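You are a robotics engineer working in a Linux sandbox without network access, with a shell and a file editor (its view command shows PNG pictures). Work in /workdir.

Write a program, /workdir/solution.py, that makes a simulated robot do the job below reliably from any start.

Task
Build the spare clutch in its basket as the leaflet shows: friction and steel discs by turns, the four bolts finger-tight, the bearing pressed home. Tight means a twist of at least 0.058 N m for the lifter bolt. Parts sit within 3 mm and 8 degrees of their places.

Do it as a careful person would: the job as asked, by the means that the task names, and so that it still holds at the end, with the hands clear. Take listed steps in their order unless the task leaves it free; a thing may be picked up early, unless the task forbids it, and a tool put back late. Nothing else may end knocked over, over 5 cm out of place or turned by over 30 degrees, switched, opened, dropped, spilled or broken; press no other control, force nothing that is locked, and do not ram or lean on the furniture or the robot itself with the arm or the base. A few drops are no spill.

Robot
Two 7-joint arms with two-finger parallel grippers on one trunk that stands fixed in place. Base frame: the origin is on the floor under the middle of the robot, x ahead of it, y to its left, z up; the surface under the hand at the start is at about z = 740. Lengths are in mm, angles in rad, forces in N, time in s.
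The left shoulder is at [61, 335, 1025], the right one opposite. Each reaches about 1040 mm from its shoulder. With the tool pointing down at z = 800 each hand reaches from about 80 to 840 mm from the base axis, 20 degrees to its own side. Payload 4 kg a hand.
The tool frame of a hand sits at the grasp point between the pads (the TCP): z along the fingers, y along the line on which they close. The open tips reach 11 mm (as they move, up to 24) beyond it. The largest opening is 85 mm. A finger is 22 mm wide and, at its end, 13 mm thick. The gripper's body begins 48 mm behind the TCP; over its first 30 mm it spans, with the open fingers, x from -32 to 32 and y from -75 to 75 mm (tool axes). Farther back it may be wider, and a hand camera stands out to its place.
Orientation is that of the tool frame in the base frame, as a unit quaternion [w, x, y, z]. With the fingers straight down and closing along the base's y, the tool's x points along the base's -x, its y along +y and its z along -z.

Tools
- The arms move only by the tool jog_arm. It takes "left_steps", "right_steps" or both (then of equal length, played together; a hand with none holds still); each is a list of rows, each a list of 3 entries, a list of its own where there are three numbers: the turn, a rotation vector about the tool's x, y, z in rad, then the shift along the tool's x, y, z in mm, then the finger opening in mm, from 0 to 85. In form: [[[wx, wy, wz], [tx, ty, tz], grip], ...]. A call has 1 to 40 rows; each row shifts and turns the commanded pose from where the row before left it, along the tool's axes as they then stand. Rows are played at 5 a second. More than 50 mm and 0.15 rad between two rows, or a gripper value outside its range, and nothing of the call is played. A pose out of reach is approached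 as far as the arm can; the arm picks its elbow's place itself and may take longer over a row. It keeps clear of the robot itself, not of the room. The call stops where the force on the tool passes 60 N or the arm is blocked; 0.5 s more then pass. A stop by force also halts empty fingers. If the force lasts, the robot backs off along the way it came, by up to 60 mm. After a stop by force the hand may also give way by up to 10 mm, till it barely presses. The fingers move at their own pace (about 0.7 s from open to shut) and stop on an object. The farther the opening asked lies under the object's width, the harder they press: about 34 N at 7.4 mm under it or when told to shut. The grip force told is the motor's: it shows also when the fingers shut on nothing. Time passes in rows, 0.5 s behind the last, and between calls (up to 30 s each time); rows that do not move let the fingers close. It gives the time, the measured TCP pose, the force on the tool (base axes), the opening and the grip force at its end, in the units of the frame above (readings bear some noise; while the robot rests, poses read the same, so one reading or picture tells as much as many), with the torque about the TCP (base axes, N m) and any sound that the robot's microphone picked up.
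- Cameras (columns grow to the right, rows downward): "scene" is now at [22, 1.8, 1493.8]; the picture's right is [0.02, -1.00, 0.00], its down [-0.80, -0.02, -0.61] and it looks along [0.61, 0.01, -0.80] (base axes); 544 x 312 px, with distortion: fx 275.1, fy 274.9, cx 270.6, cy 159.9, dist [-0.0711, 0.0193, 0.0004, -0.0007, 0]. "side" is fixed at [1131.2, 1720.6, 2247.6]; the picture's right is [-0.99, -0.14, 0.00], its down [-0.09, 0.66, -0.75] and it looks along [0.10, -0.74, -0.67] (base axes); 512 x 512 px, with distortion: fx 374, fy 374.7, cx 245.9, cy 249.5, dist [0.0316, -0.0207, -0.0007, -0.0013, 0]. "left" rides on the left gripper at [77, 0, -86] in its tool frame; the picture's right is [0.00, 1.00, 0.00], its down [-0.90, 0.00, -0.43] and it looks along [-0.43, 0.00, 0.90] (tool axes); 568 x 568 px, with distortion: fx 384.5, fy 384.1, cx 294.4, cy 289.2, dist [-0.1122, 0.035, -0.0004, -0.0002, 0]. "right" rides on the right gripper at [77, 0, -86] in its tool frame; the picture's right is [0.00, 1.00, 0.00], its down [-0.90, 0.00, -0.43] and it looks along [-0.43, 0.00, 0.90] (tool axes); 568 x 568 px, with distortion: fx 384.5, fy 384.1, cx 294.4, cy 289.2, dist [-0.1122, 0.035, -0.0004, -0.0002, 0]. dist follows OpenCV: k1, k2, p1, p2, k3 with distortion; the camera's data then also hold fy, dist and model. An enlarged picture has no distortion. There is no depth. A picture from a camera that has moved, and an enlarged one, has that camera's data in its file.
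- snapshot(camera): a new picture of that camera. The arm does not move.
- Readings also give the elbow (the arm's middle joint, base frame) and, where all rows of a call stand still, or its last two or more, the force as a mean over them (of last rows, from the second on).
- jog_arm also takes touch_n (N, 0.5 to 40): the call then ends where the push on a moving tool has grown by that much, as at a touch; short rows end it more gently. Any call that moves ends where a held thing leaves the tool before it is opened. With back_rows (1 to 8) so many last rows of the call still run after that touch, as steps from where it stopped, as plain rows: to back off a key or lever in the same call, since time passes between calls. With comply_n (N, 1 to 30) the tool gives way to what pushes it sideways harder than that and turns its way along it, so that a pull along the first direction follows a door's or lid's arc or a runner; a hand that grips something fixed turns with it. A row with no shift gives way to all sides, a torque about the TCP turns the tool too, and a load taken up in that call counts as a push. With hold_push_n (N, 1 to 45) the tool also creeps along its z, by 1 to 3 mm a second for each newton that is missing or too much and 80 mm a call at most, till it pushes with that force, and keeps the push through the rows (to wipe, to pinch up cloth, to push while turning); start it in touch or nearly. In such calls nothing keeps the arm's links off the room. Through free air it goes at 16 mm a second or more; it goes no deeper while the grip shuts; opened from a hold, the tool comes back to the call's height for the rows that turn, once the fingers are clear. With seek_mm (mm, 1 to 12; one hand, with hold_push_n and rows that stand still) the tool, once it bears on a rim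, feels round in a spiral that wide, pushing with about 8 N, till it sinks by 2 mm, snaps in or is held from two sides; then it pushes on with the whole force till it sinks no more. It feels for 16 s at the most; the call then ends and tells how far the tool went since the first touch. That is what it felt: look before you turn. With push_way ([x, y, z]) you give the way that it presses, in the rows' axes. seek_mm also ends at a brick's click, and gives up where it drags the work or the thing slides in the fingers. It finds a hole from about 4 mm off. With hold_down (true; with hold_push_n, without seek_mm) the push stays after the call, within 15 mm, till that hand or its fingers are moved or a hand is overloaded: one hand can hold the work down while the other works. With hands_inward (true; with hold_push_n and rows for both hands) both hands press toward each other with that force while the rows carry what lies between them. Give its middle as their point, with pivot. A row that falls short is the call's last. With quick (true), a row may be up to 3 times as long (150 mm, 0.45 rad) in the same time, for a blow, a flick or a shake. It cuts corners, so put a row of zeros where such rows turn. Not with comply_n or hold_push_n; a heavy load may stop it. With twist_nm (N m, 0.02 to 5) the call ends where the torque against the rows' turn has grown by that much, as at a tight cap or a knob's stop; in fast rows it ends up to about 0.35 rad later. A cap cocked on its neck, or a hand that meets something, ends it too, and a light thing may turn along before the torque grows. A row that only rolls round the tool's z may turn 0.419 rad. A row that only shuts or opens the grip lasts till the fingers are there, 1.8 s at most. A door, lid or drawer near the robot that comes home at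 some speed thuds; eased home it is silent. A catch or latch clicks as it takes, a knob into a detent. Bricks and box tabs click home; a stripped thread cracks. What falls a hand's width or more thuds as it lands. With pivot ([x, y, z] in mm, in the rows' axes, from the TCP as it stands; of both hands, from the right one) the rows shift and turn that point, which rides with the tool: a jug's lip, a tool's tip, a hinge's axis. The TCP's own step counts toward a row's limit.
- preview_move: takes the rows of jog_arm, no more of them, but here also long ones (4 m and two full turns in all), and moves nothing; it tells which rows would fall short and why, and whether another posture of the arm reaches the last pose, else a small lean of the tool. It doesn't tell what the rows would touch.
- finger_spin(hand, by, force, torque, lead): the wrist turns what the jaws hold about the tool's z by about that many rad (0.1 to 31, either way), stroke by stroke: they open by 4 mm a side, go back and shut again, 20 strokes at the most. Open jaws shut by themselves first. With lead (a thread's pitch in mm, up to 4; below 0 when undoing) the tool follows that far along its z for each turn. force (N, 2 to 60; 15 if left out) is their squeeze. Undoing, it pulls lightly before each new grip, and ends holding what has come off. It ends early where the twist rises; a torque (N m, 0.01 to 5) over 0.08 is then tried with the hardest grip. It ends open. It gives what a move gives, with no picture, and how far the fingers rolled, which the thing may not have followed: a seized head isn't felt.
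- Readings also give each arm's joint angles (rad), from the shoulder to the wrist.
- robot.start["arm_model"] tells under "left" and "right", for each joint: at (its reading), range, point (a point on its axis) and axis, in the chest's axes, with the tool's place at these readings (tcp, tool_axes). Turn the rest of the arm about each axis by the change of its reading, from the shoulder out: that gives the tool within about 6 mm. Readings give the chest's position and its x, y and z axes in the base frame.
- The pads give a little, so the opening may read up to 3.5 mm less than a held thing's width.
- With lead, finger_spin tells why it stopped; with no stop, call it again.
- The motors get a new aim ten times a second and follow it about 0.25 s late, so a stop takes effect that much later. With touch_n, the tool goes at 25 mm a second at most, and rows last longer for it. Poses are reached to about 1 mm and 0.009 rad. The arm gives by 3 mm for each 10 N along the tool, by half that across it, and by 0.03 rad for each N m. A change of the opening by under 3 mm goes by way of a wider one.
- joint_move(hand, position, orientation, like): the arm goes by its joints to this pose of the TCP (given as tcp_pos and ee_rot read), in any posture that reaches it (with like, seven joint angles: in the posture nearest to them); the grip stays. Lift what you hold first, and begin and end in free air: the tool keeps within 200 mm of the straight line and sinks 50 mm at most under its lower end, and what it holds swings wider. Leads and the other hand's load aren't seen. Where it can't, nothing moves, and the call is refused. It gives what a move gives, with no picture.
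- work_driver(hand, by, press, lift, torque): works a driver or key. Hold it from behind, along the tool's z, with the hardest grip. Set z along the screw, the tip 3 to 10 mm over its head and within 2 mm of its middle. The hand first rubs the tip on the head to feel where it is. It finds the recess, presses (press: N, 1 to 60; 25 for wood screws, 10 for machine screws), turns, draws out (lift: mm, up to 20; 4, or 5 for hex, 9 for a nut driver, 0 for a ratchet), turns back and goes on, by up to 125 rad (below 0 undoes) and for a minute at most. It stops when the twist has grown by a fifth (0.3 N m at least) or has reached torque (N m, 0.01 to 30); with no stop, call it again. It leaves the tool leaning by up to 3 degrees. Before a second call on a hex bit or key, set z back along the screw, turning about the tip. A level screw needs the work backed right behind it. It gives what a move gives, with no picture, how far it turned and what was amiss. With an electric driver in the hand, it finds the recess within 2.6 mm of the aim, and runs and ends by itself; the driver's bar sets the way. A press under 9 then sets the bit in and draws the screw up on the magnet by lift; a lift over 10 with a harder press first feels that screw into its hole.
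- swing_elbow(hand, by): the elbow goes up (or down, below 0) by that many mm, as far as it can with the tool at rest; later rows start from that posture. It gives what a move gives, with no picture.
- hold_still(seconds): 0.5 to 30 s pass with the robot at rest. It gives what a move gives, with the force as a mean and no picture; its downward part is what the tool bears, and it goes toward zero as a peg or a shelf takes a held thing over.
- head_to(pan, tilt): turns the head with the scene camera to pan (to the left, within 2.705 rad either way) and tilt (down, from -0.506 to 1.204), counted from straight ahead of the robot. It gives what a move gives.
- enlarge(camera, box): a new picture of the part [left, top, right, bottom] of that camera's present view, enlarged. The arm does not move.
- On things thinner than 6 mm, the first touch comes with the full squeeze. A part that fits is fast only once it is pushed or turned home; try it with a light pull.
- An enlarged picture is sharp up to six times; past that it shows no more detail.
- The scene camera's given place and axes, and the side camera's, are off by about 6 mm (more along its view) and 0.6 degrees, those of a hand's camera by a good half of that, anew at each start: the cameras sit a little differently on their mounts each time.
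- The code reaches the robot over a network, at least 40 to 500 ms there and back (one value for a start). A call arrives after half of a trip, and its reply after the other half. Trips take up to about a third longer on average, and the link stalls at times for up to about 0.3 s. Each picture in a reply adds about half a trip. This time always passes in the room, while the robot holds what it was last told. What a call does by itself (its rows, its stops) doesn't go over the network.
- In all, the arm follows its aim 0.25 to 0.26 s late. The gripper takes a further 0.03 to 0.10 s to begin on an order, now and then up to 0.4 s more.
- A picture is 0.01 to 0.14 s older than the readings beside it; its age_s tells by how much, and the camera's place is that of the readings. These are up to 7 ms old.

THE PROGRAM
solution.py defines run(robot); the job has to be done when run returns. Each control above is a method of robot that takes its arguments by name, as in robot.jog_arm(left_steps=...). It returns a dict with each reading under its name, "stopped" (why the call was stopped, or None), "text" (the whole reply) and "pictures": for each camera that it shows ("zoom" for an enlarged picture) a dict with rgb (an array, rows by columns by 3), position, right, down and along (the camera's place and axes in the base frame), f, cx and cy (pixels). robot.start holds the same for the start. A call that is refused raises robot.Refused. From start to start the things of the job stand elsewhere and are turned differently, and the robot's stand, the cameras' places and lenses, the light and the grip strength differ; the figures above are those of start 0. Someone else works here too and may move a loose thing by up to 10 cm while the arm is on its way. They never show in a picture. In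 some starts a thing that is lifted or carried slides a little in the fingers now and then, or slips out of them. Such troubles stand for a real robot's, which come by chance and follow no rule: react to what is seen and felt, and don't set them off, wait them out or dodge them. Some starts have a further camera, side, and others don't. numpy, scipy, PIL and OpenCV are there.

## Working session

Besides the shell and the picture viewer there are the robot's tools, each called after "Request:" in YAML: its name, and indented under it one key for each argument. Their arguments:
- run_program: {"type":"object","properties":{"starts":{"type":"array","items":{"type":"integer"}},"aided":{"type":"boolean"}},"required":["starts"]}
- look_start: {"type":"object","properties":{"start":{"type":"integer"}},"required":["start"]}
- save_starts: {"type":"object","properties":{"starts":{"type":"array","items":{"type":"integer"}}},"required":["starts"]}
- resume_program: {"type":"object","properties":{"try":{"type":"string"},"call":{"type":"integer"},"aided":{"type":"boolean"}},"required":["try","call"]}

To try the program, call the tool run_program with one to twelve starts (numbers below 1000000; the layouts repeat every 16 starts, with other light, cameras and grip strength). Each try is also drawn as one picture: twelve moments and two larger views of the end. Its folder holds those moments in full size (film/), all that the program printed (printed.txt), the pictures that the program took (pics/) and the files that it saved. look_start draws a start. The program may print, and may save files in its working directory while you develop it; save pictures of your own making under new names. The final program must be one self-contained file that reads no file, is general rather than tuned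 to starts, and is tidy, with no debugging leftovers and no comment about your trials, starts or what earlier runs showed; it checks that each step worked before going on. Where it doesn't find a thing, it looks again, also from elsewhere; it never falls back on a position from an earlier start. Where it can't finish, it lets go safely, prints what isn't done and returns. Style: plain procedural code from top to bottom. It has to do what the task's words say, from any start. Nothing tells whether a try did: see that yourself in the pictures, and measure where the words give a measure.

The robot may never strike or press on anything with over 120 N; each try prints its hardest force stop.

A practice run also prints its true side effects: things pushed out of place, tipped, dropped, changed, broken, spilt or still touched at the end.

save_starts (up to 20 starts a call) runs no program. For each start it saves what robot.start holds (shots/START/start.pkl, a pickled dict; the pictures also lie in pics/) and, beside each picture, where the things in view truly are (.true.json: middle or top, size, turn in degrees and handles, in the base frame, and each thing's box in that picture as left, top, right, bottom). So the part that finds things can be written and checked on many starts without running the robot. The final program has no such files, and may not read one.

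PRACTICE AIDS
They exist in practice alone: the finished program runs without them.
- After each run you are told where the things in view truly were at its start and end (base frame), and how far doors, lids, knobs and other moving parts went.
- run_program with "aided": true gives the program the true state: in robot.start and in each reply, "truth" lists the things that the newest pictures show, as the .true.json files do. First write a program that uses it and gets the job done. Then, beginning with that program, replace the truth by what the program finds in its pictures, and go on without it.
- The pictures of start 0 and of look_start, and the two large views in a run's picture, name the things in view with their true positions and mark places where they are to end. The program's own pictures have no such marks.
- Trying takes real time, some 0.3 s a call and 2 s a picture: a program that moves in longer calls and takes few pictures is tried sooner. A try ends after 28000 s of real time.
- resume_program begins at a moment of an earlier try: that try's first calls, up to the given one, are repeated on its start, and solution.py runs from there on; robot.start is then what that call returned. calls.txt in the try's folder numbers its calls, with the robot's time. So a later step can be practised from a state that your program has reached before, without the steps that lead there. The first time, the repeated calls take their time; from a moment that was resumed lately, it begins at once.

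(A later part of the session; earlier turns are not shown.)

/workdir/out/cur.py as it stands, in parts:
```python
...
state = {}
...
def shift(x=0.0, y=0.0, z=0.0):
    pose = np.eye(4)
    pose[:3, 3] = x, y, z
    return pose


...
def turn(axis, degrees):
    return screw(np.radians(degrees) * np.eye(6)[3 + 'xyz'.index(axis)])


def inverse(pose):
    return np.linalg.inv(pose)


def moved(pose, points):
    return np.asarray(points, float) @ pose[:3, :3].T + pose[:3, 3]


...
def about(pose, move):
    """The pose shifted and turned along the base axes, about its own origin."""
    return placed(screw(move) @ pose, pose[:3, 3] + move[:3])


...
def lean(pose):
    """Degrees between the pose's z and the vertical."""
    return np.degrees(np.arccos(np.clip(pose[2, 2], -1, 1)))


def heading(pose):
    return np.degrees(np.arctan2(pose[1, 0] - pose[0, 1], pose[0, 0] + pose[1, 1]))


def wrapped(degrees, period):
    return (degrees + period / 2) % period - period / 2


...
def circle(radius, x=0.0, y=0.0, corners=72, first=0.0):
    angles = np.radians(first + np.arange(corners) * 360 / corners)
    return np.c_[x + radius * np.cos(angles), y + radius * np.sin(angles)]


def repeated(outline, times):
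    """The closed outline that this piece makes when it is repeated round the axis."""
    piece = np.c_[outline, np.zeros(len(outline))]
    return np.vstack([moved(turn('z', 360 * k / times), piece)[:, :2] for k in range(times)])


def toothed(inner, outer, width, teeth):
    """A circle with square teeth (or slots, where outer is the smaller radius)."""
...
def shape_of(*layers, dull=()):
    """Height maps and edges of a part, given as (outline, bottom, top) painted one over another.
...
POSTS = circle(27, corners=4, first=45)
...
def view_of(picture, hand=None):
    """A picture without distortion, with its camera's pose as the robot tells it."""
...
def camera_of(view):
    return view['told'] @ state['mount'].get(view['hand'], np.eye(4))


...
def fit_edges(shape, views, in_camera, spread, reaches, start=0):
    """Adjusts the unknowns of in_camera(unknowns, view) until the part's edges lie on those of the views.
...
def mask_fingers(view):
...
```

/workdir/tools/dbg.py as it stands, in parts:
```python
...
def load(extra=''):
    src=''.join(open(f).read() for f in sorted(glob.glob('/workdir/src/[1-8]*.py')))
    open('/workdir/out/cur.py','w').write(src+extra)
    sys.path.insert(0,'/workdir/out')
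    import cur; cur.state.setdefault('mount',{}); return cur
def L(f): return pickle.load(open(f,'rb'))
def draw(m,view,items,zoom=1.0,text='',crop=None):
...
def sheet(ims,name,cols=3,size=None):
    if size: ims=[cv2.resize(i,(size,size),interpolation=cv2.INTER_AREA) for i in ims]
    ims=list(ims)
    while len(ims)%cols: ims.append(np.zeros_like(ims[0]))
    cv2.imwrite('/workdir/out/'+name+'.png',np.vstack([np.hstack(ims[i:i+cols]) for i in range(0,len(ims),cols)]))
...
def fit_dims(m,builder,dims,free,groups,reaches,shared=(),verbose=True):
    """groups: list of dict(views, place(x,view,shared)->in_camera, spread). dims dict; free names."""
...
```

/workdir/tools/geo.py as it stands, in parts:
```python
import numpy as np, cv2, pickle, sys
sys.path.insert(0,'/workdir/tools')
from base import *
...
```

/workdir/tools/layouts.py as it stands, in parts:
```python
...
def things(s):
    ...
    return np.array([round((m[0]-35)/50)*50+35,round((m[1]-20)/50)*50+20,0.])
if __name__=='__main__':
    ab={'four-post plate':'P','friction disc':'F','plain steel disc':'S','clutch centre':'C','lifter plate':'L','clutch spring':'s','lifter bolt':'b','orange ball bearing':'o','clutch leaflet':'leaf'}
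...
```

```bash
cd /workdir && python tools/layouts.py 2>&1 | head -16; nproc; free -g; ls runs/014_start0 | head -30; python - <<'E'
import sys; sys.path.insert(0,'tools')
from layouts import *
for t in things(6): print(t)
E
```

```text
0 [535.  20.] C(108,-143) s(-43,-288) s(147,-276) s(-101,-327) s(172,-427) P(-50,-187) F(150,320) F(150,175) F(150,30) b(-111,-417) b(-29,-448) b(105,-411) b(47,-295) L(251,-298) S(-26,368,t9) S(-29,158)
1 [585.  70.] C(128,-131) s(288,-436) s(-112,-111) s(114,-446) s(-61,-434) P(-24,-232) F(164,322) F(150,175) F(150,30) b(-28,-528) b(66,-449) b(139,-235) b(63,-228) L(158,-327) S(-18,303) S(-20,180)
2 [435.  70.] C(140,-166) s(75,-263) s(-56,-320) s(-108,-69) s(199,-337) P(-3,-174) F(150,320) F(150,175) F(150,30) b(-116,-246) b(-59,-361) b(25,-282) b(112,-259) L(71,-498) S(-18,316) S(-19,181)
3 [485.  20.] C(143,-133) s(154,-390) s(280,-364) s(36,-328) s(24,-460) P(-40,-177) F(150,320) F(150,175) F(150,30) b(-25,-449) b(-98,-519) b(75,-455) b(151,-447) L(258,-268) S(6,366,t7) S(-11,162)
4 [535.  20.] C(106,-140) s(25,-286) s(-78,-436) s(187,-141) s(63,-247) P(-42,-132) F(150,320) F(150,175) F(150,30) b(-99,-239) b(-26,-489) b(-28,-337) b(-9,-237) L(247,-310) S(-47,317) S(-25,158)
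5 [535.  70.] C(140,-135) s(-92,-82) s(109,-347) s(39,-317) s(139,-253) P(-37,-185) F(168,331) F(150,175) F(150,30) b(127,-403) b(-57,-432) b(2,-304) b(154,-456) L(319,-308) S(-12,343) S(-24,162)
6 [585. -30.] C(154,-149) s(-29,-488) s(-109,-79) s(99,-432) s(-18,-304) P(-13,-181) F(150,320) F(150,175) F(150,30) b(-75,-339) b(33,-286) b(99,-336) b(120,-296,t28) L(110,-271) S(-21,331) S(-49,149,t7)
7 [535.  20.] C(127,-161) s(213,-304) s(-64,-497) s(278,-278) s(173,-393) P(-26,-183) F(150,320) F(150,175) F(150,30) b(44,-306) b(-28,-273) b(-68,-267) b(-69,-343) L(107,-304) S(-24,348) S(-12,159)
8 [635.  70.] C(85,-155) s(113,-416) s(9,-490) s(-104,-21) s(62,-292) P(-49,-180) F(137,323) F(150,175) F(150,30) b(-28,-295) b(116,-286) b(-96,-345) b(-8,-446) L(287,-300) S(-16,366,t9) S(-18,183)
9 [435.  70.] C(150,-176) s(33,-280) s(-24,-344) s(-57,-473) s(258,-336) P(-21,-169) F(173,334) F(150,175) F(150,30) b(-81,-297) b(-93,-345) b(100,-401) b(-8,-310) L(143,-495) S(-20,320) S(-12,167)
10 [335.  70.] C(153,-173) s(-85,-297) s(235,-321) s(-48,-440) s(-100,24) P(18,-180) F(162,352,t10) F(150,175) F(150,30) b(16,-362) b(24,-311) b(-20,-291) L(301,-282) o(83,-308) S(-50,333) S(-22,149)
11 [485.  70.] C(140,-153) s(88,-259) s(85,-494) s(68,-339) s(148,-369) P(-8,-176) F(176,318) F(150,175) F(150,30) b(22,-271) b(-69,-470) b(132,-500) b(-58,-272) L(148,-286) S(-26,318) S(-14,164)
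12 [535. -30.] C(127,-163) s(-15,-276) s(-47,-429) s(223,-240) s(79,-472) P(-39,-135) F(138,365,t9) F(150,175) F(150,30) b(43,-213) b(-65,-242) b(64,-336) b(60,-385) L(174,-407) S(-11,302) S(-19,166)
13 [535.  70.] C(156,-143) s(-54,-324) s(40,-279) s(-34,-283) s(47,-510) P(-62,-182) F(165,325) F(150,175) F(150,30) b(-16,-480) b(-78,-430) b(81,-357) b(150,-252) L(152,-331) S(-21,318) S(-13,179)
14 [535.  20.] C(148,-137) s(81,-273) s(59,-492) s(283,-380) s(-4,-431) P(-11,-172) F(150,320) F(150,175) F(150,30) b(-30,-357) b(2,-324) b(20,-385) b(206,-413) L(190,-274) S(-12,355,t12) S(-18,225)
15 [485.  70.] C(158,-138) s(-37,-112) s(176,-452) s(212,-239) s(280,-276) P(-30,-200) F(174,347,t9) F(133,175) F(150,30) b(-12,-293) b(-47,-462) b(118,-303) b(65,-404,t4) L(178,-379) S(-18,366,t9) S(-28,165)
2
               total        used        free      shared  buff/cache   available
Mem:               3           0           3           0           0           3
Swap:              0           0           0
calls.txt
film
film.png
log.txt
pics
printed.txt
solution.py
v001.pkl
v001.png
v002.pkl
v002.png
v003.pkl
v003.png
v004.pkl
v004.png
v005.pkl
v005.png
v006.pkl
v006.png
v007.pkl
v007.png
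v008.pkl
v008.png
v009.pkl
v009.png
v010.pkl
v010.png
v011.pkl
v011.png
v012.pkl
{'name': 'four-post plate', 'centre': [572.0, -211.0, 760.0], 'size': [104.0, 104.0, 40.0], 'yaw': 72.0, 'tilt': 0, 'foot_top_z': [740.0, 780.0], 'box': [323, 254, 416, 339]}
{'name': 'friction disc', 'centre': [735.0, 290.0, 753.0], 'size': [116.0, 116.0, 3.0], 'yaw': -68.0, 'tilt': 0, 'foot_top_z': [752.0, 755.0]}
{'name': 'plain steel disc', 'centre': [564.0, 301.0, 753.0], 'size': [106.0, 106.0, 2.0], 'yaw': -88.0, 'tilt': 0, 'foot_top_z': [752.0, 754.0]}
{'name': 'friction disc', 'centre': [735.0, 145.0, 753.0], 'size': [116.0, 116.0, 3.0], 'yaw': -62.0, 'tilt': 0, 'foot_top_z': [752.0, 755.0], 'box': [572, 387, 596, 438]}
{'name': 'plain steel disc', 'centre': [536.0, 119.0, 748.0], 'size': [106.0, 106.0, 2.0], 'yaw': -90.0, 'tilt': 7, 'foot_top_z': [738.0, 757.0]}
{'name': 'friction disc', 'centre': [735.0, 0.0, 753.0], 'size': [116.0, 116.0, 3.0], 'yaw': -56.0, 'tilt': 0, 'foot_top_z': [752.0, 755.0], 'box': [494, 374, 559, 437]}
{'name': 'clutch centre', 'centre': [739.0, -179.0, 752.0], 'size': [104.0, 104.0, 24.0], 'yaw': -111.0, 'tilt': 0, 'foot_top_z': [740.0, 764.0], 'box': [343, 383, 424, 445]}
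{'name': 'lifter plate', 'centre': [695.0, -301.0, 744.0], 'size': [57.0, 57.0, 9.0], 'yaw': -146.0, 'tilt': 0, 'foot_top_z': [740.0, 749.0], 'box': [261, 363, 319, 409]}
{'name': 'clutch spring', 'centre': [556.0, -518.0, 756.0], 'size': [18.0, 18.0, 32.0], 'yaw': -115.0, 'tilt': 0, 'foot_top_z': [740.0, 772.0], 'box': [77, 278, 106, 304]}
{'name': 'clutch spring', 'centre': [476.0, -109.0, 756.0], 'size': [18.0, 18.0, 32.0], 'yaw': 9.0, 'tilt': 0, 'foot_top_z': [740.0, 772.0], 'box': [464, 206, 495, 231]}
{'name': 'clutch spring', 'centre': [684.0, -462.0, 756.0], 'size': [18.0, 18.0, 32.0], 'yaw': -70.0, 'tilt': 0, 'foot_top_z': [740.0, 772.0], 'box': [161, 371, 170, 390]}
{'name': 'clutch spring', 'centre': [567.0, -334.0, 756.0], 'size': [18.0, 18.0, 32.0], 'yaw': -152.0, 'tilt': 0, 'foot_top_z': [740.0, 772.0], 'box': [249, 286, 267, 313]}
{'name': 'lifter bolt', 'centre': [510.0, -369.0, 751.0], 'size': [13.0, 13.0, 21.0], 'yaw': -64.0, 'tilt': 0, 'foot_top_z': [740.0, 761.0], 'box': [217, 242, 229, 257]}
{'name': 'lifter bolt', 'centre': [618.0, -316.0, 751.0], 'size': [13.0, 13.0, 21.0], 'yaw': 7.0, 'tilt': 0, 'foot_top_z': [740.0, 761.0], 'box': [271, 331, 282, 346]}
{'name': 'lifter bolt', 'centre': [684.0, -366.0, 751.0], 'size': [13.0, 13.0, 21.0], 'yaw': 22.0, 'tilt': 0, 'foot_top_z': [740.0, 761.0], 'box': [231, 375, 242, 391]}
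{'name': 'lifter bolt', 'centre': [705.0, -326.0, 750.0], 'size': [13.0, 13.0, 21.0], 'yaw': -77.0, 'tilt': 28, 'foot_top_z': [737.0, 764.0], 'box': [266, 391, 276, 402]}
```

View /workdir/start0/pics/000_scene.png

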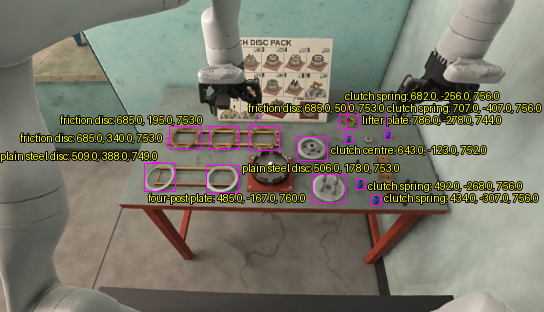

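```bash
cd /workdir && grep pic runs/014_start6/log.txt | cut -c1-120; python tools/tile.py out/a.png 4 480 runs/014_start6/v00[6-9].png runs/014_start6/v02[5-8].png; cat tools/tile.py
```

```text
  3 pic v001 cal
  5 pic v002 cal
  7 pic v003 cal
  9 pic v004 cal
  11 pic v005 cal
  13 pic v006 survey
  15 pic v007 survey
  17 pic v008 survey
  19 pic v009 survey
  21 pic v010 ('friction disc', [735.0, 0.0, 753.0], -56.0, 0, [752.0, 755.0])
  23 pic v011 ('friction disc', [735.0, 0.0, 753.0], -56.0, 0, [752.0, 755.0])
  25 pic v012 ('plain steel disc', [536.0, 119.0, 748.0], -90.0, 7, [738.0, 757.0])
  27 pic v013 ('plain steel disc', [536.0, 119.0, 748.0], -90.0, 7, [738.0, 757.0])
  29 pic v014 ('friction disc', [735.0, 145.0, 753.0], -62.0, 0, [752.0, 755.0])
  31 pic v015 ('friction disc', [735.0, 145.0, 753.0], -62.0, 0, [752.0, 755.0])
  33 pic v016 ('friction disc', [735.0, 290.0, 753.0], -68.0, 0, [752.0, 755.0])
  35 pic v017 ('friction disc', [735.0, 290.0, 753.0], -68.0, 0, [752.0, 755.0])
  37 pic v018 ('plain steel disc', [564.0, 301.0, 753.0], -88.0, 0, [752.0, 754.0])
  39 pic v019 ('plain steel disc', [564.0, 301.0, 753.0], -88.0, 0, [752.0, 754.0])
  42 pic v020 cal
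  44 pic v021 cal
  46 pic v022 cal
  48 pic v023 cal
  50 pic v024 cal
  52 pic v025 survey
  54 pic v026 survey
  56 pic v027 survey
  58 pic v028 survey
  60 pic v029 ('clutch spring', [556.0, -518.0, 756.0], -115.0, 0, [740.0, 772.0])
  62 pic v030 ('clutch spring', [556.0, -518.0, 756.0], -115.0, 0, [740.0, 772.0])
  64 pic v031 ('clutch spring', [684.0, -462.0, 756.0], -70.0, 0, [740.0, 772.0])
  66 pic v032 ('clutch spring', [684.0, -462.0, 756.0], -70.0, 0, [740.0, 772.0])
  68 pic v033 ('lifter bolt', [510.0, -369.0, 751.0], -64.0, 0, [740.0, 761.0])
  70 pic v034 ('lifter bolt', [510.0, -369.0, 751.0], -64.0, 0, [740.0, 761.0])
  72 pic v035 ('lifter bolt', [684.0, -366.0, 751.0], 22.0, 0, [740.0, 761.0])
  74 pic v036 ('lifter bolt', [684.0, -366.0, 751.0], 22.0, 0, [740.0, 761.0])
  76 pic v037 ('clutch spring', [567.0, -334.0, 756.0], -152.0, 0, [740.0, 772.0])
  78 pic v038 ('clutch spring', [567.0, -334.0, 756.0], -152.0, 0, [740.0, 772.0])
  80 pic v039 ('lifter bolt', [705.0, -326.0, 750.0], -77.0, 28, [737.0, 764.0])
  82 pic v040 ('lifter bolt', [705.0, -326.0, 750.0], -77.0, 28, [737.0, 764.0])
  84 pic v041 ('lifter bolt', [618.0, -316.0, 751.0], 7.0, 0, [740.0, 761.0])
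  86 pic v042 ('lifter bolt', [618.0, -316.0, 751.0], 7.0, 0, [740.0, 761.0])
  88 pic v043 ('lifter plate', [695.0, -301.0, 744.0], -146.0, 0, [740.0, 749.0])
  90 pic v044 ('lifter plate', [695.0, -301.0, 744.0], -146.0, 0, [740.0, 749.0])
  92 pic v045 ('four-post plate', [572.0, -211.0, 760.0], 72.0, 0, [740.0, 780.0])
  94 pic v046 ('four-post plate', [572.0, -211.0, 760.0], 72.0, 0, [740.0, 780.0])
  96 pic v047 ('clutch centre', [739.0, -179.0, 752.0], -111.0, 0, [740.0, 764.0])
  98 pic v048 ('clutch centre', [739.0, -179.0, 752.0], -111.0, 0, [740.0, 764.0])
  100 pic v049 ('clutch spring', [476.0, -109.0, 756.0], 9.0, 0, [740.0, 772.0])
  102 pic v050 ('clutch spring', [476.0, -109.0, 756.0], 9.0, 0, [740.0, 772.0])
import sys, cv2, numpy as np
out=sys.argv[1]; cols=int(sys.argv[2]); sz=int(sys.argv[3]); fs=sys.argv[4:]
ims=[]
for f in fs:
    im=cv2.imread(f); k=sz/max(im.shape[:2]); im=cv2.resize(im,None,fx=k,fy=k,interpolation=cv2.INTER_AREA if k<1 else cv2.INTER_CUBIC)
    c=np.zeros((sz,sz,3),np.uint8); c[:im.shape[0],:im.shape[1]]=im[:sz,:sz]
    cv2.putText(c,'/'.join(f.split('/')[-2:])[-40:-4],(3,12),0,0.4,(0,255,255),1); ims.append(c)
while len(ims)%cols: ims.append(np.zeros_like(ims[0]))
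cv2.imwrite(out,np.vstack([np.hstack(ims[i:i+cols]) for i in range(0,len(ims),cols)]))
```

View /workdir/out/a.png

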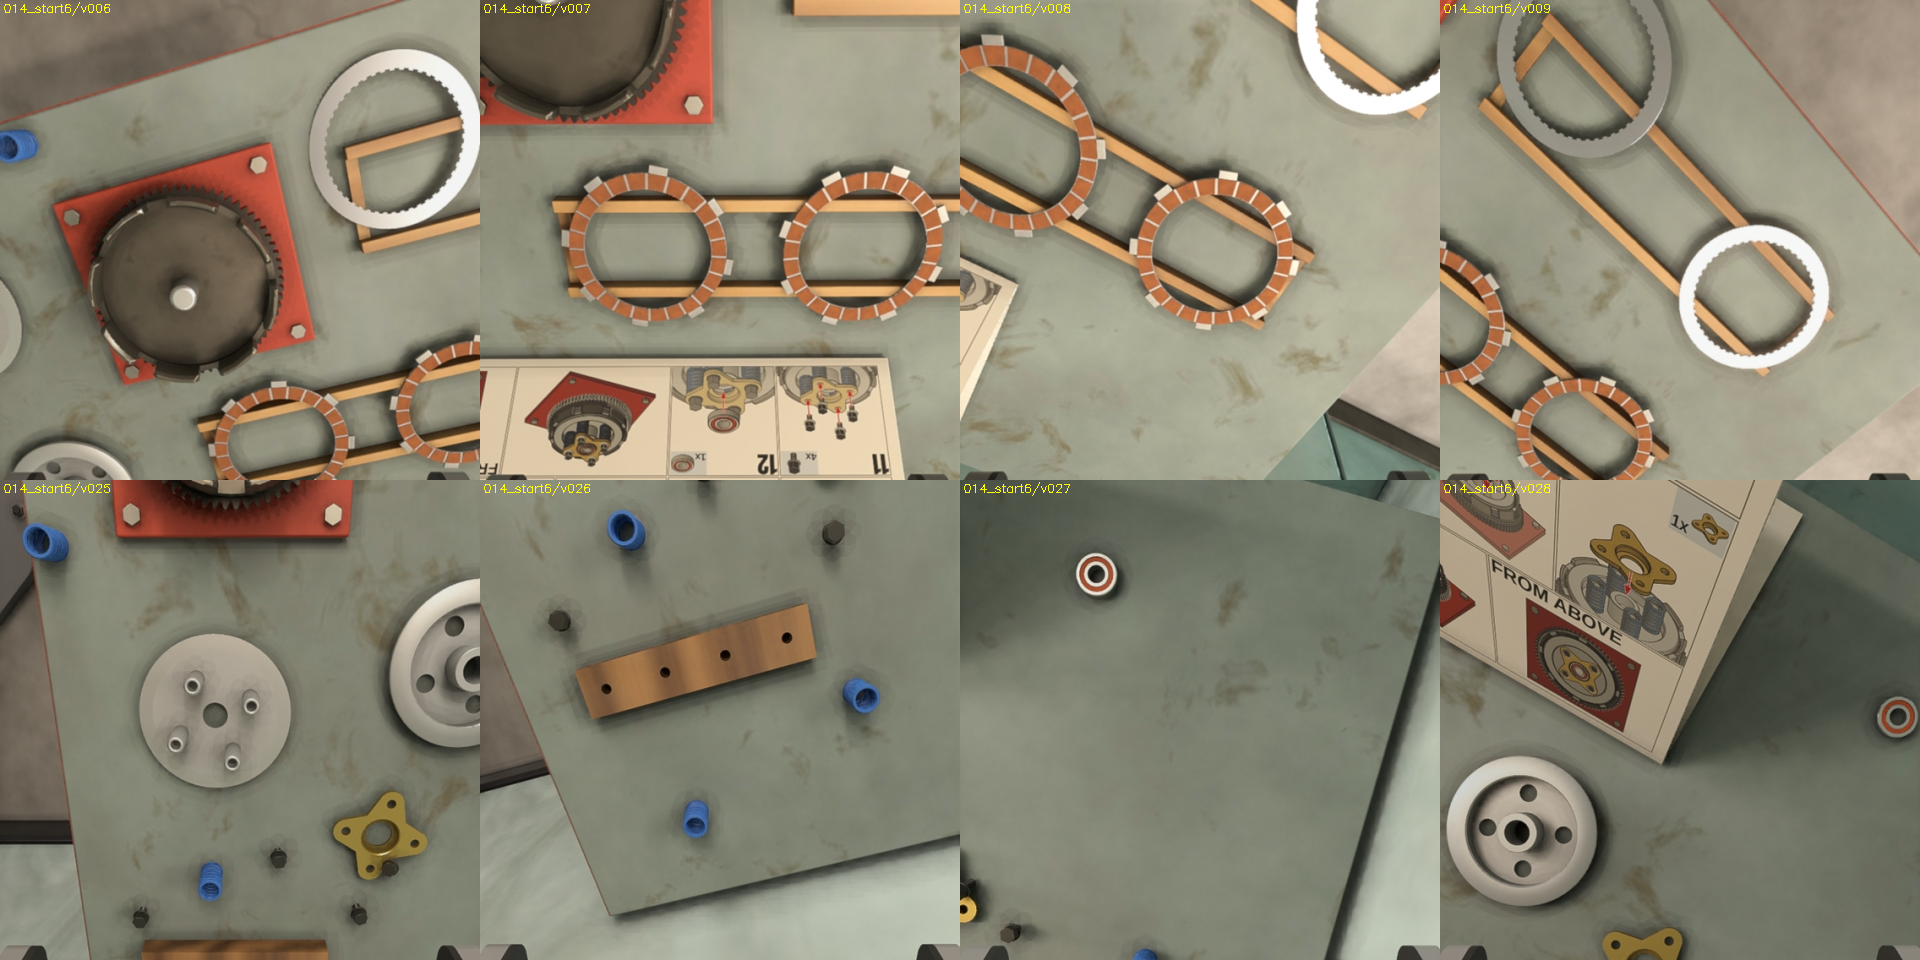

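```bash
cd /workdir && python tools/tile.py out/a.png 4 480 runs/014_start6/v01[0289].png runs/014_start6/v0{30,34,40,41,43,44,46,48}.png
```

```text
(no output)
```

View /workdir/out/a.png

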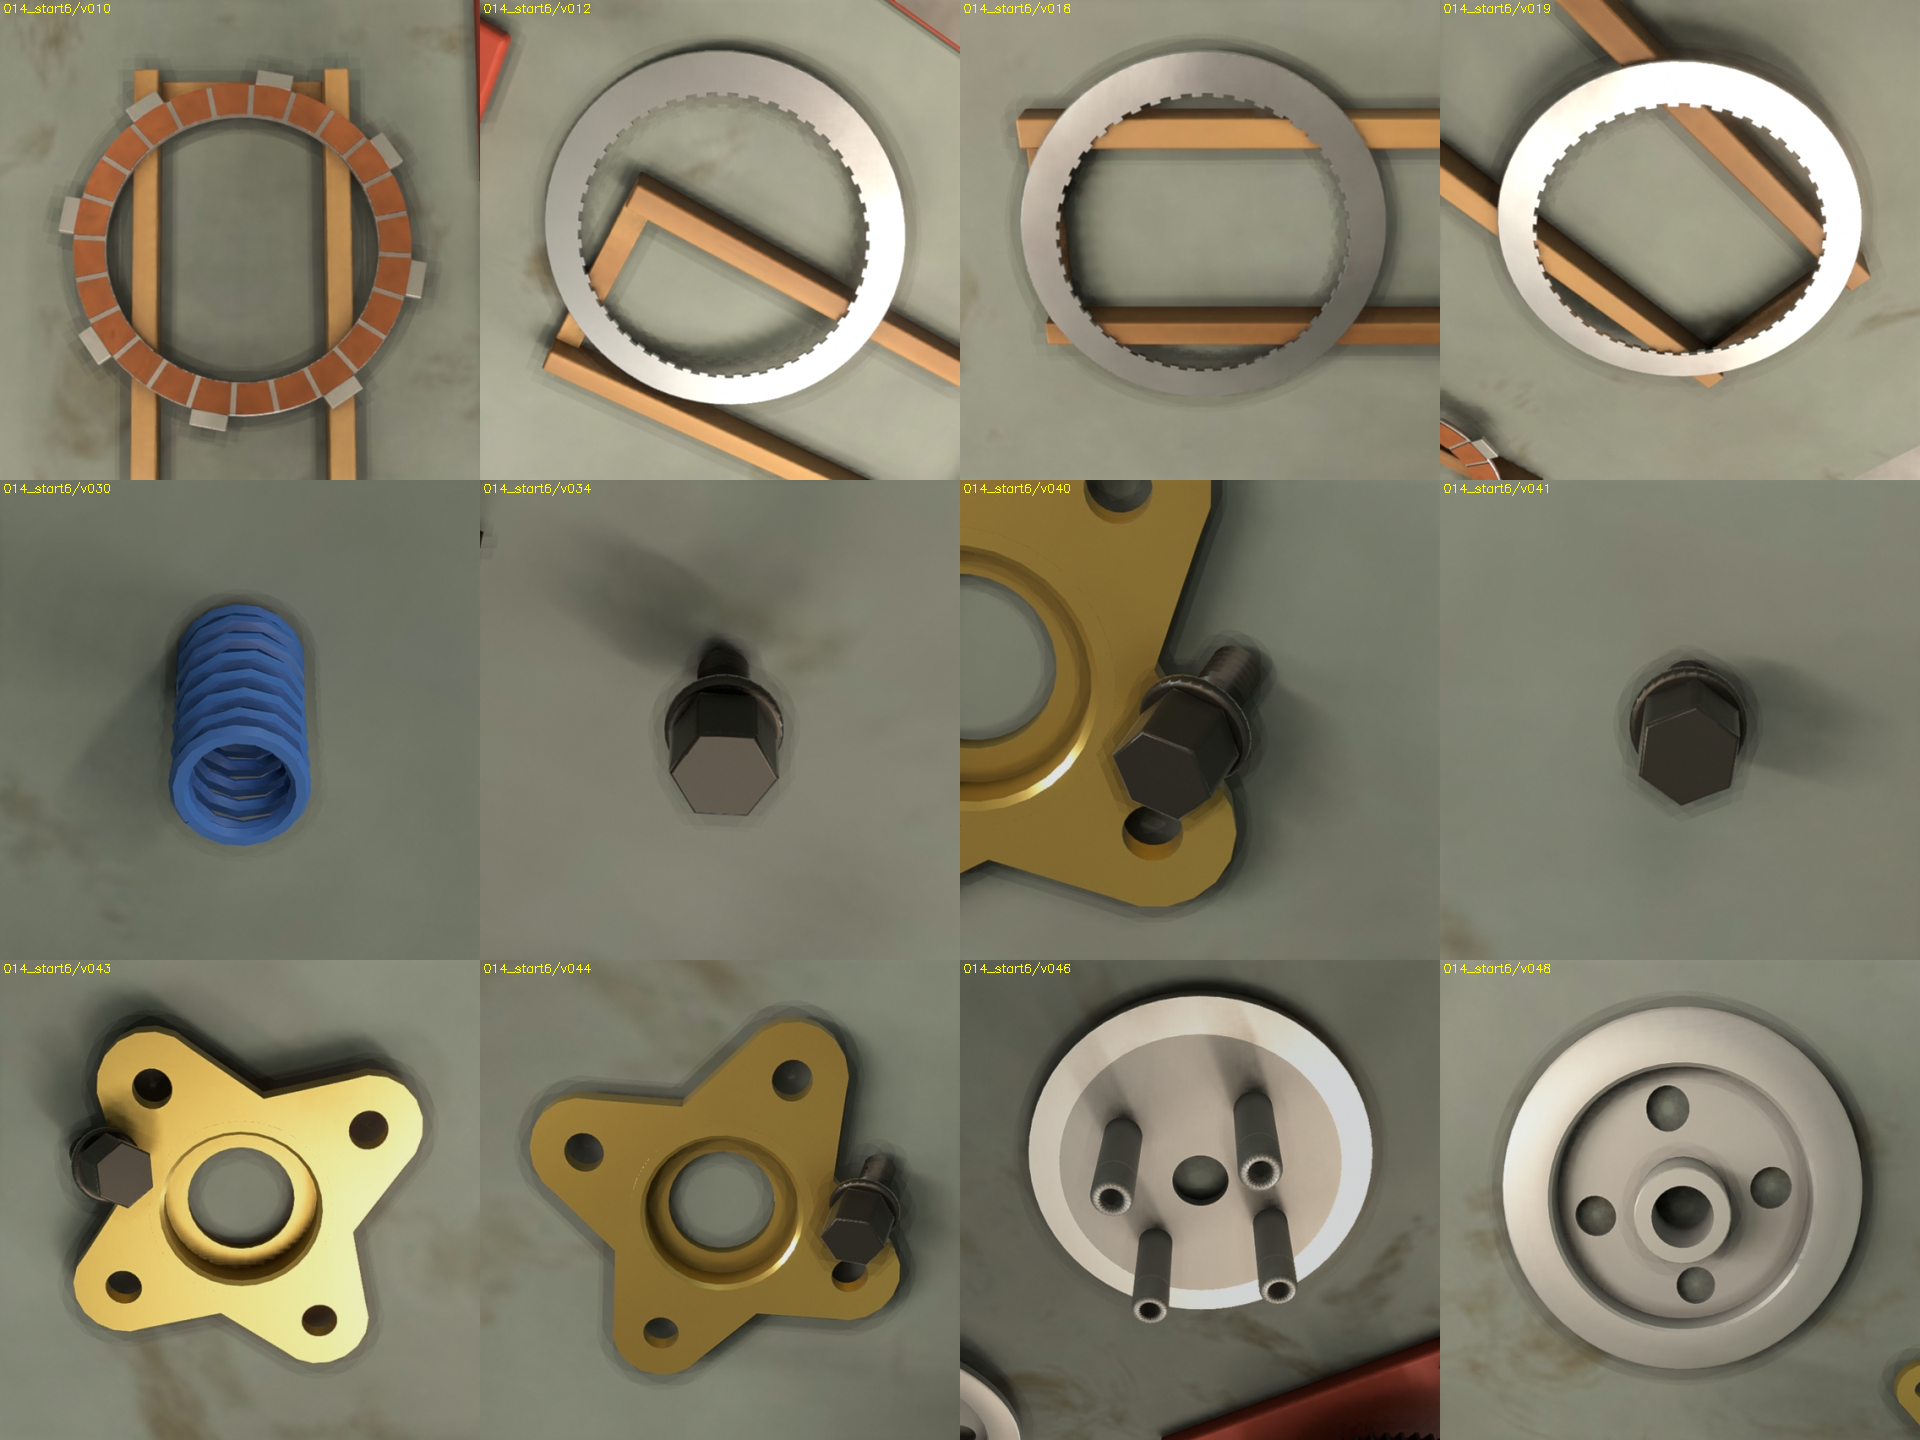

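```bash
cd /workdir && cat >> tools/dbg.py <<'E'

def loadv(m,f):
    """view from a dev pkl (+png); sets state mount"""
    d=L(f); p=dict(d['pic']); p['rgb']=cv2.imread(f[:-4]+'.png')[:,:,::-1]
    m.state['mount']=dict(d['mount']); m.state['bench']=d['bench']
    v=m.view_of(p,d['hand']); v['tool'],v['opening']=d['tool'],d['opening']; m.mask_fingers(v)
    v['d']=d; v['f']=f
    return v
def baked(m,f):
    """view with the mount baked into told"""
    v=loadv(m,f); v['told']=m.camera_of(v); v['hand']=None; return v
E
cat > out/fd.py <<'E'
import sys; sys.path.insert(0,'/workdir/tools')
from dbg import *
m=load()
from cur import *
def pairs(name,maxtilt=1):
    out=[]
    for r in sorted(glob.glob('/workdir/runs/014_start*')):
        G={}
        for f in sorted(glob.glob(r+'/v*.pkl')):
            t=L(f)['tag']
            if isinstance(t,tuple) and name in t[0] and t[3]<=maxtilt: G.setdefault(tuple(t[1]),[]).append(f)
        out+=[g for g in G.values() if len(g)==2]
    return out
def lifter_outline(lobe,notch,at):
    # lobe on +x axis, between notches at +-45 deg
    N=notch*np.array([np.cos(np.pi/4),np.sin(np.pi/4)]); C=np.array([at,0.]); d=N-C
    a=np.arctan2(d[1],d[0])-np.arccos(lobe/np.hypot(*d))
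    ang=np.linspace(-a,a,11)
    pts=np.vstack([N*[1,-1],C+lobe*np.c_[np.cos(ang),np.sin(ang)]])
    return repeated(moved(turn('z',45),np.c_[pts,0*pts[:,0]])[:,:2],4)
B={
'four-post':(lambda R,h,ring,post,hole,thread,top:shape_of((circle(R),0,h),(circle(hole),0,0),*[(circle(post,x,y,24),0,top) for x,y in POSTS],*[(circle(thread,x,y,24),0,25) for x,y in POSTS]),dict(R=52,h=5,ring=43,post=5,hole=8.5,thread=2.9,top=40),['R','h','post','hole','thread']),
'friction':(lambda R,tab,w,r,h:shape_of((toothed(R,tab,w,8),0,h),(circle(r),0,0)),dict(R=53,tab=58,w=11.5,r=43,h=3),['R','tab','w','r']),
'steel':(lambda R,r,h:shape_of((circle(R),0,h),(circle(r),0,0)),dict(R=53,r=42,h=1.6),['R','r']),
'centre':(lambda R,fl,ri,floor,hub,top,bore,hole,low:shape_of((circle(R),low,fl),(circle(ri),0,floor),(circle(hub),0,top),(circle(bore),0,0),*[(circle(hole,x,y,24),0,0) for x,y in POSTS]),dict(R=52,fl=14,ri=39,floor=3.5,hub=13,top=24,bore=8.5,hole=6.25,low=11),['R','fl','ri','floor','hub','bore','hole']),
'spring':(lambda R,r,h:shape_of((circle(R,corners=36),0,h),(circle(r,corners=36),0,0)),dict(R=9,r=6.5,h=32),['R','r']),
'lifter plate':(lambda lobe,notch,low,h,pocket,floor,bore,hole:shape_of((lifter_outline(lobe,notch,27),low,h),(circle(pocket),0,floor),(circle(bore),0,0),*[(circle(hole,x,y,24),0,0) for x,y in POSTS]),dict(lobe=9.5,notch=21,low=4.5,h=9,pocket=14.5,floor=3,bore=10,hole=3.3),['lobe','notch','low','pocket','floor','bore','hole']),
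'bolt':(lambda fl,lo,hi,hx,h,sh:shape_of((circle(fl,corners=36),lo,hi),(circle(hx,corners=6),lo,h),(circle(sh,corners=24),0,h)),dict(fl=6.5,lo=10,hi=11.5,hx=5.77,h=21.3,sh=3),['fl','lo','hi','hx','sh']),
'bearing':(lambda R,so,si,r,h:shape_of((circle(R),0,h),(circle(so),0,h-0.3),(circle(si),0,h),(circle(r),0,0)),dict(R=14,so=11,si=8,r=6,h=8),['R','so','si','r']),
}
if __name__=='__main__':
  ims=[]
  for name in sys.argv[1:]:
    build,dims,free=B[name]; P=pairs(name); P=P[::max(1,len(P)//10)][:10]
    if not P: print(name,'none'); continue
    groups=[]; sh=build(**dims)
    for g in P:
        vs=[baked(m,f) for f in g]; t=vs[0]['d']['tag']
        T=shift(t[1][0],t[1][1],t[4][0]+0.5)@turn('z',t[2])
        sp=np.array([2,2,2,.01,.01,.05]); pl=lambda x,v,xs=None,T=T: inverse(v['told'])@about(T,x)
        x,s=fit_edges(sh,vs,pl,sp,(2,1.5,1,1)); T=about(T,x)
        groups.append(dict(views=vs,place=lambda x,v,xs,T=T: inverse(v['told'])@about(T,x),spread=sp,T=T,t=t))
    print(name,len(P),end=' '); d,X,xs,sd=fit_dims(m,build,dims,free,groups,(1.2,1,.7,.5,.4,.4))
    E=np.array([np.r_[(about(g['T'],x)[:3,3]-[*g['t'][1][:2],g['t'][4][0]]),wrapped(heading(about(g['T'],x))-g['t'][2],360),lean(about(g['T'],x))] for g,x in zip(groups,X)])
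    print('   err mean',E.mean(0),'sd',E.std(0))
    for k in (0,len(groups)//2):
        for v in groups[k]['views']: ims.append(draw(m,v,[(build(**d),about(groups[k]['T'],X[k]))],1.5,name,crop=420))
  sheet(ims,'a',4)
E
time python out/fd.py four-post centre 'lifter plate' bolt
```

```text
four-post 10 R=52.13(0.01) h=5.60(0.07) post=5.56(0.01) hole=8.64(0.03) thread=2.98(0.04) support [0.54 0.69 0.8 ]
   err mean [-0.12 -0.15 -1.19  0.02  0.15] sd [0.49 0.42 0.22 0.47 0.09]
centre 10 R=52.00(0.01) fl=13.63(0.06) ri=39.15(0.01) floor=3.92(0.06) hub=13.27(0.02) bore=8.62(0.03) hole=6.23(0.02) support [0.57 0.68 0.75]
   err mean [-0.26 -0.06 -0.29  0.02  0.13] sd [0.3  0.4  0.31 0.27 0.08]
lifter plate 10 lobe=9.42(0.01) notch=20.98(0.02) low=5.00(0.05) pocket=14.88(0.01) floor=2.88(0.06) bore=9.96(0.02) hole=3.45(0.02) support [0.62 0.77 0.84]
   err mean [-0.04  0.06 -0.74 -0.01  0.3 ] sd [0.34 0.3  0.6  0.25 0.17]
bolt 10 fl=6.36(1.49) lo=11.65(1.40) hi=13.10(1.43) hx=5.60(0.02) sh=2.96(0.04) support [0.46 0.68 0.77]
   err mean [ 0.09 -0.1  -0.45  0.73  0.23] sd [0.38 0.37 0.51 0.54 0.11]
real	0m21.597s
user	0m24.552s
sys	0m0.296s
```

View /workdir/out/a.png

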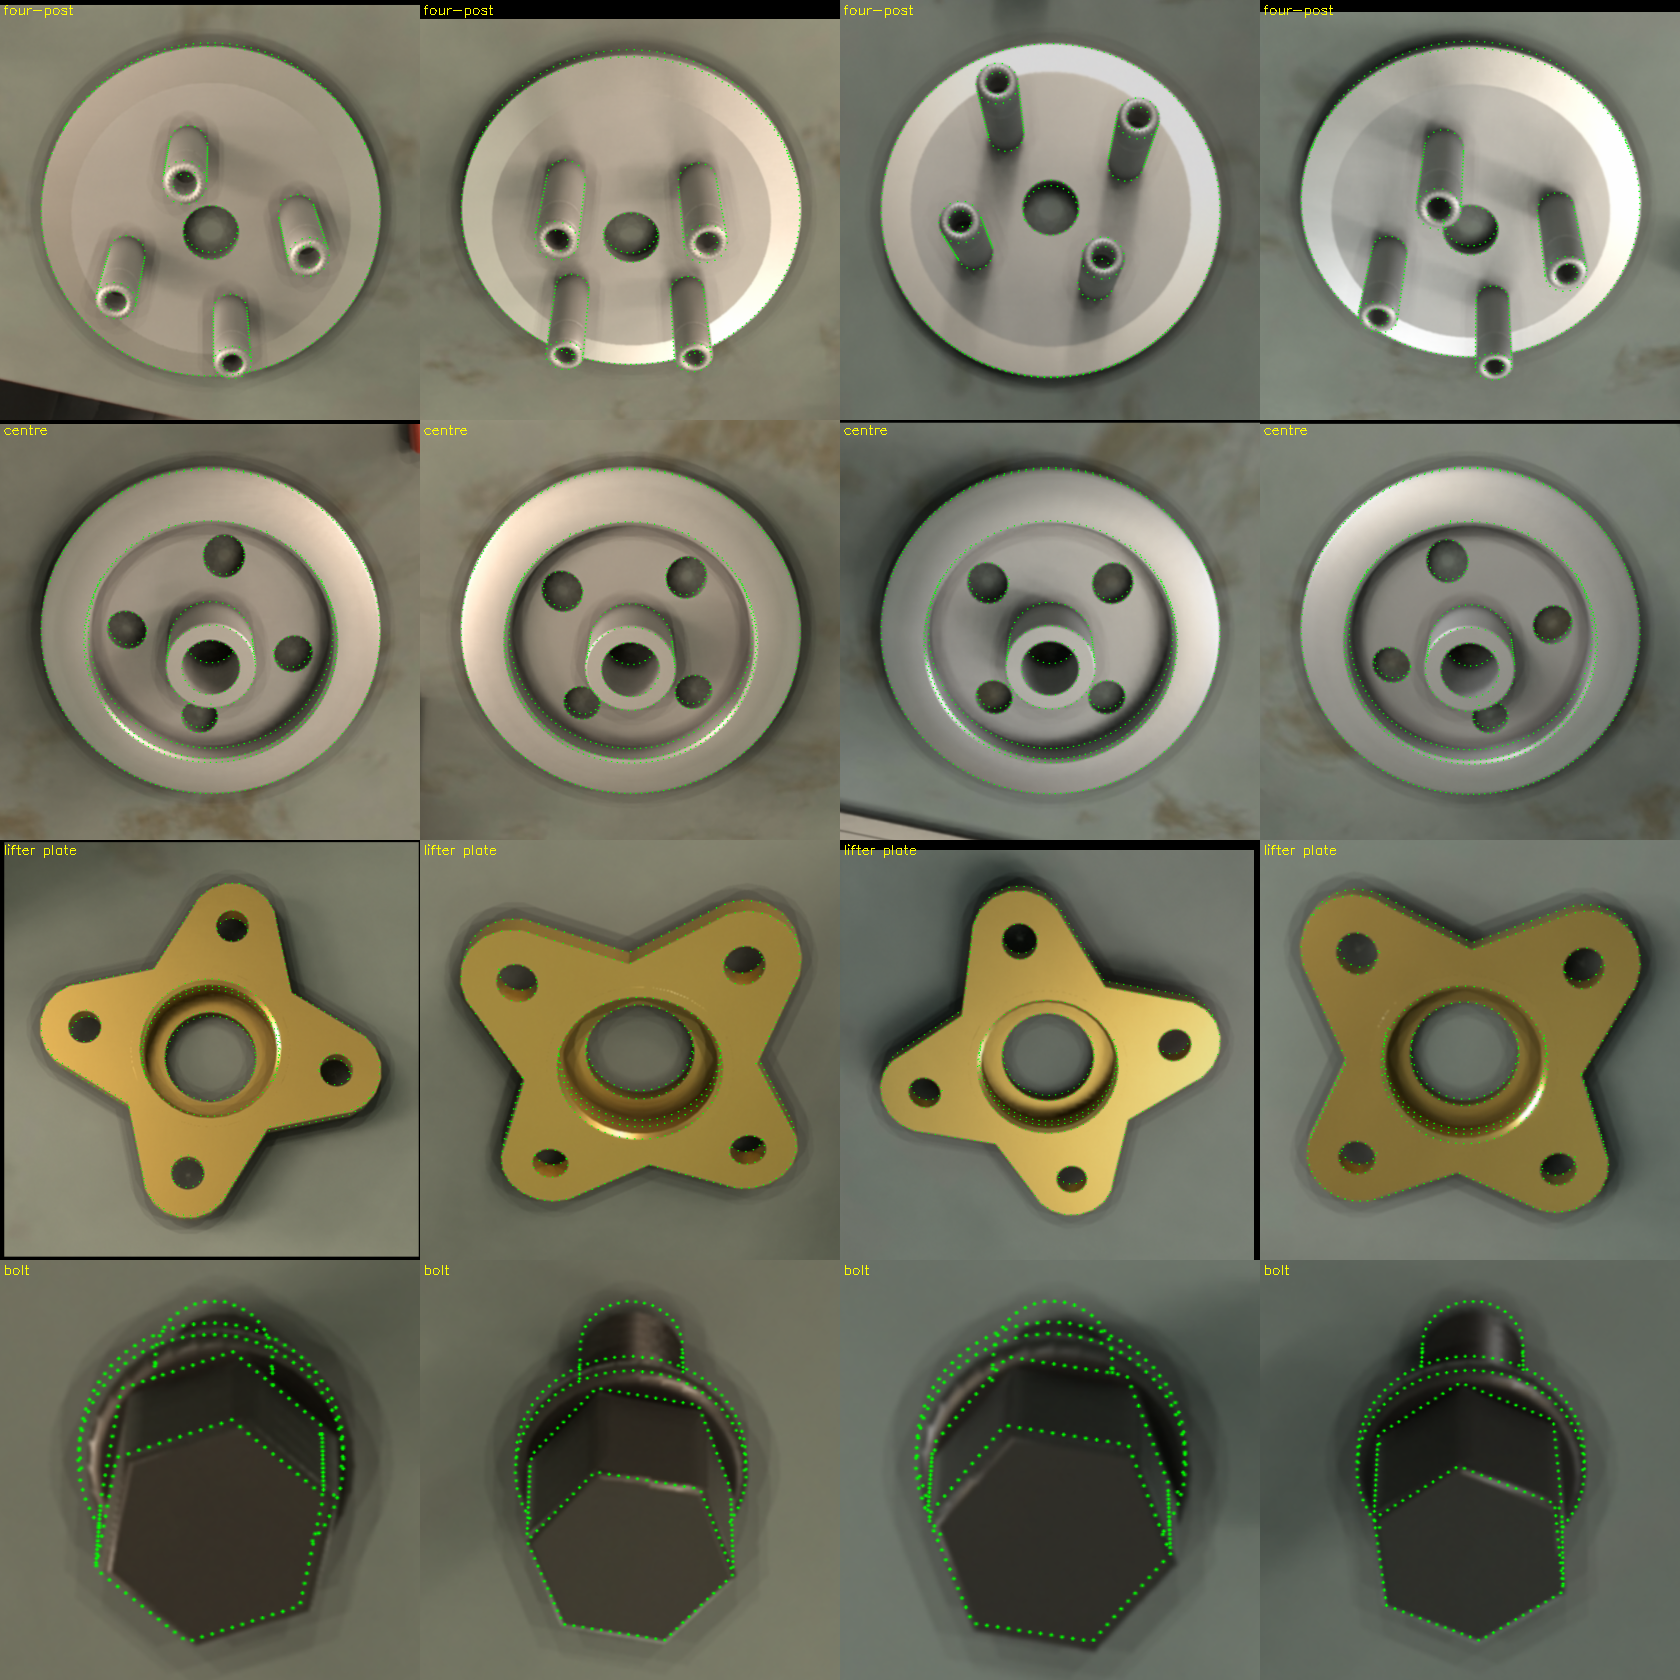

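```bash
cd /workdir && time python out/fd.py friction steel spring bearing
```

```text
friction 10 R=53.09(0.02) tab=58.07(0.03) w=11.08(0.06) r=43.18(0.02) support [0.56 0.7  0.8 ]
   err mean [-0.19 -0.15 -0.29 -0.11  0.29] sd [0.55 0.9  0.48 0.19 0.1 ]
steel 10 R=52.87(0.01) r=42.01(0.02) support [0.36 0.61 0.68]
   err mean [-0.3  -0.2  -0.36 -0.12  0.29] sd [0.66 0.92 0.38 0.27 0.22]
spring 10 R=8.82(0.01) r=6.38(0.01) support [0.48 0.73 0.82]
   err mean [-0.17 -0.24 -1.02 -0.01  0.43] sd [0.39 0.34 0.76 0.77 0.35]
bearing 1 R=13.66(0.03) so=11.50(0.04) si=8.18(0.05) r=5.97(0.05) support [0.73 0.74 0.76]
   err mean [ 0.29 -0.8  -0.5   0.14  0.13] sd [0. 0. 0. 0. 0.]
real	0m13.620s
user	0m16.113s
sys	0m0.288s
```

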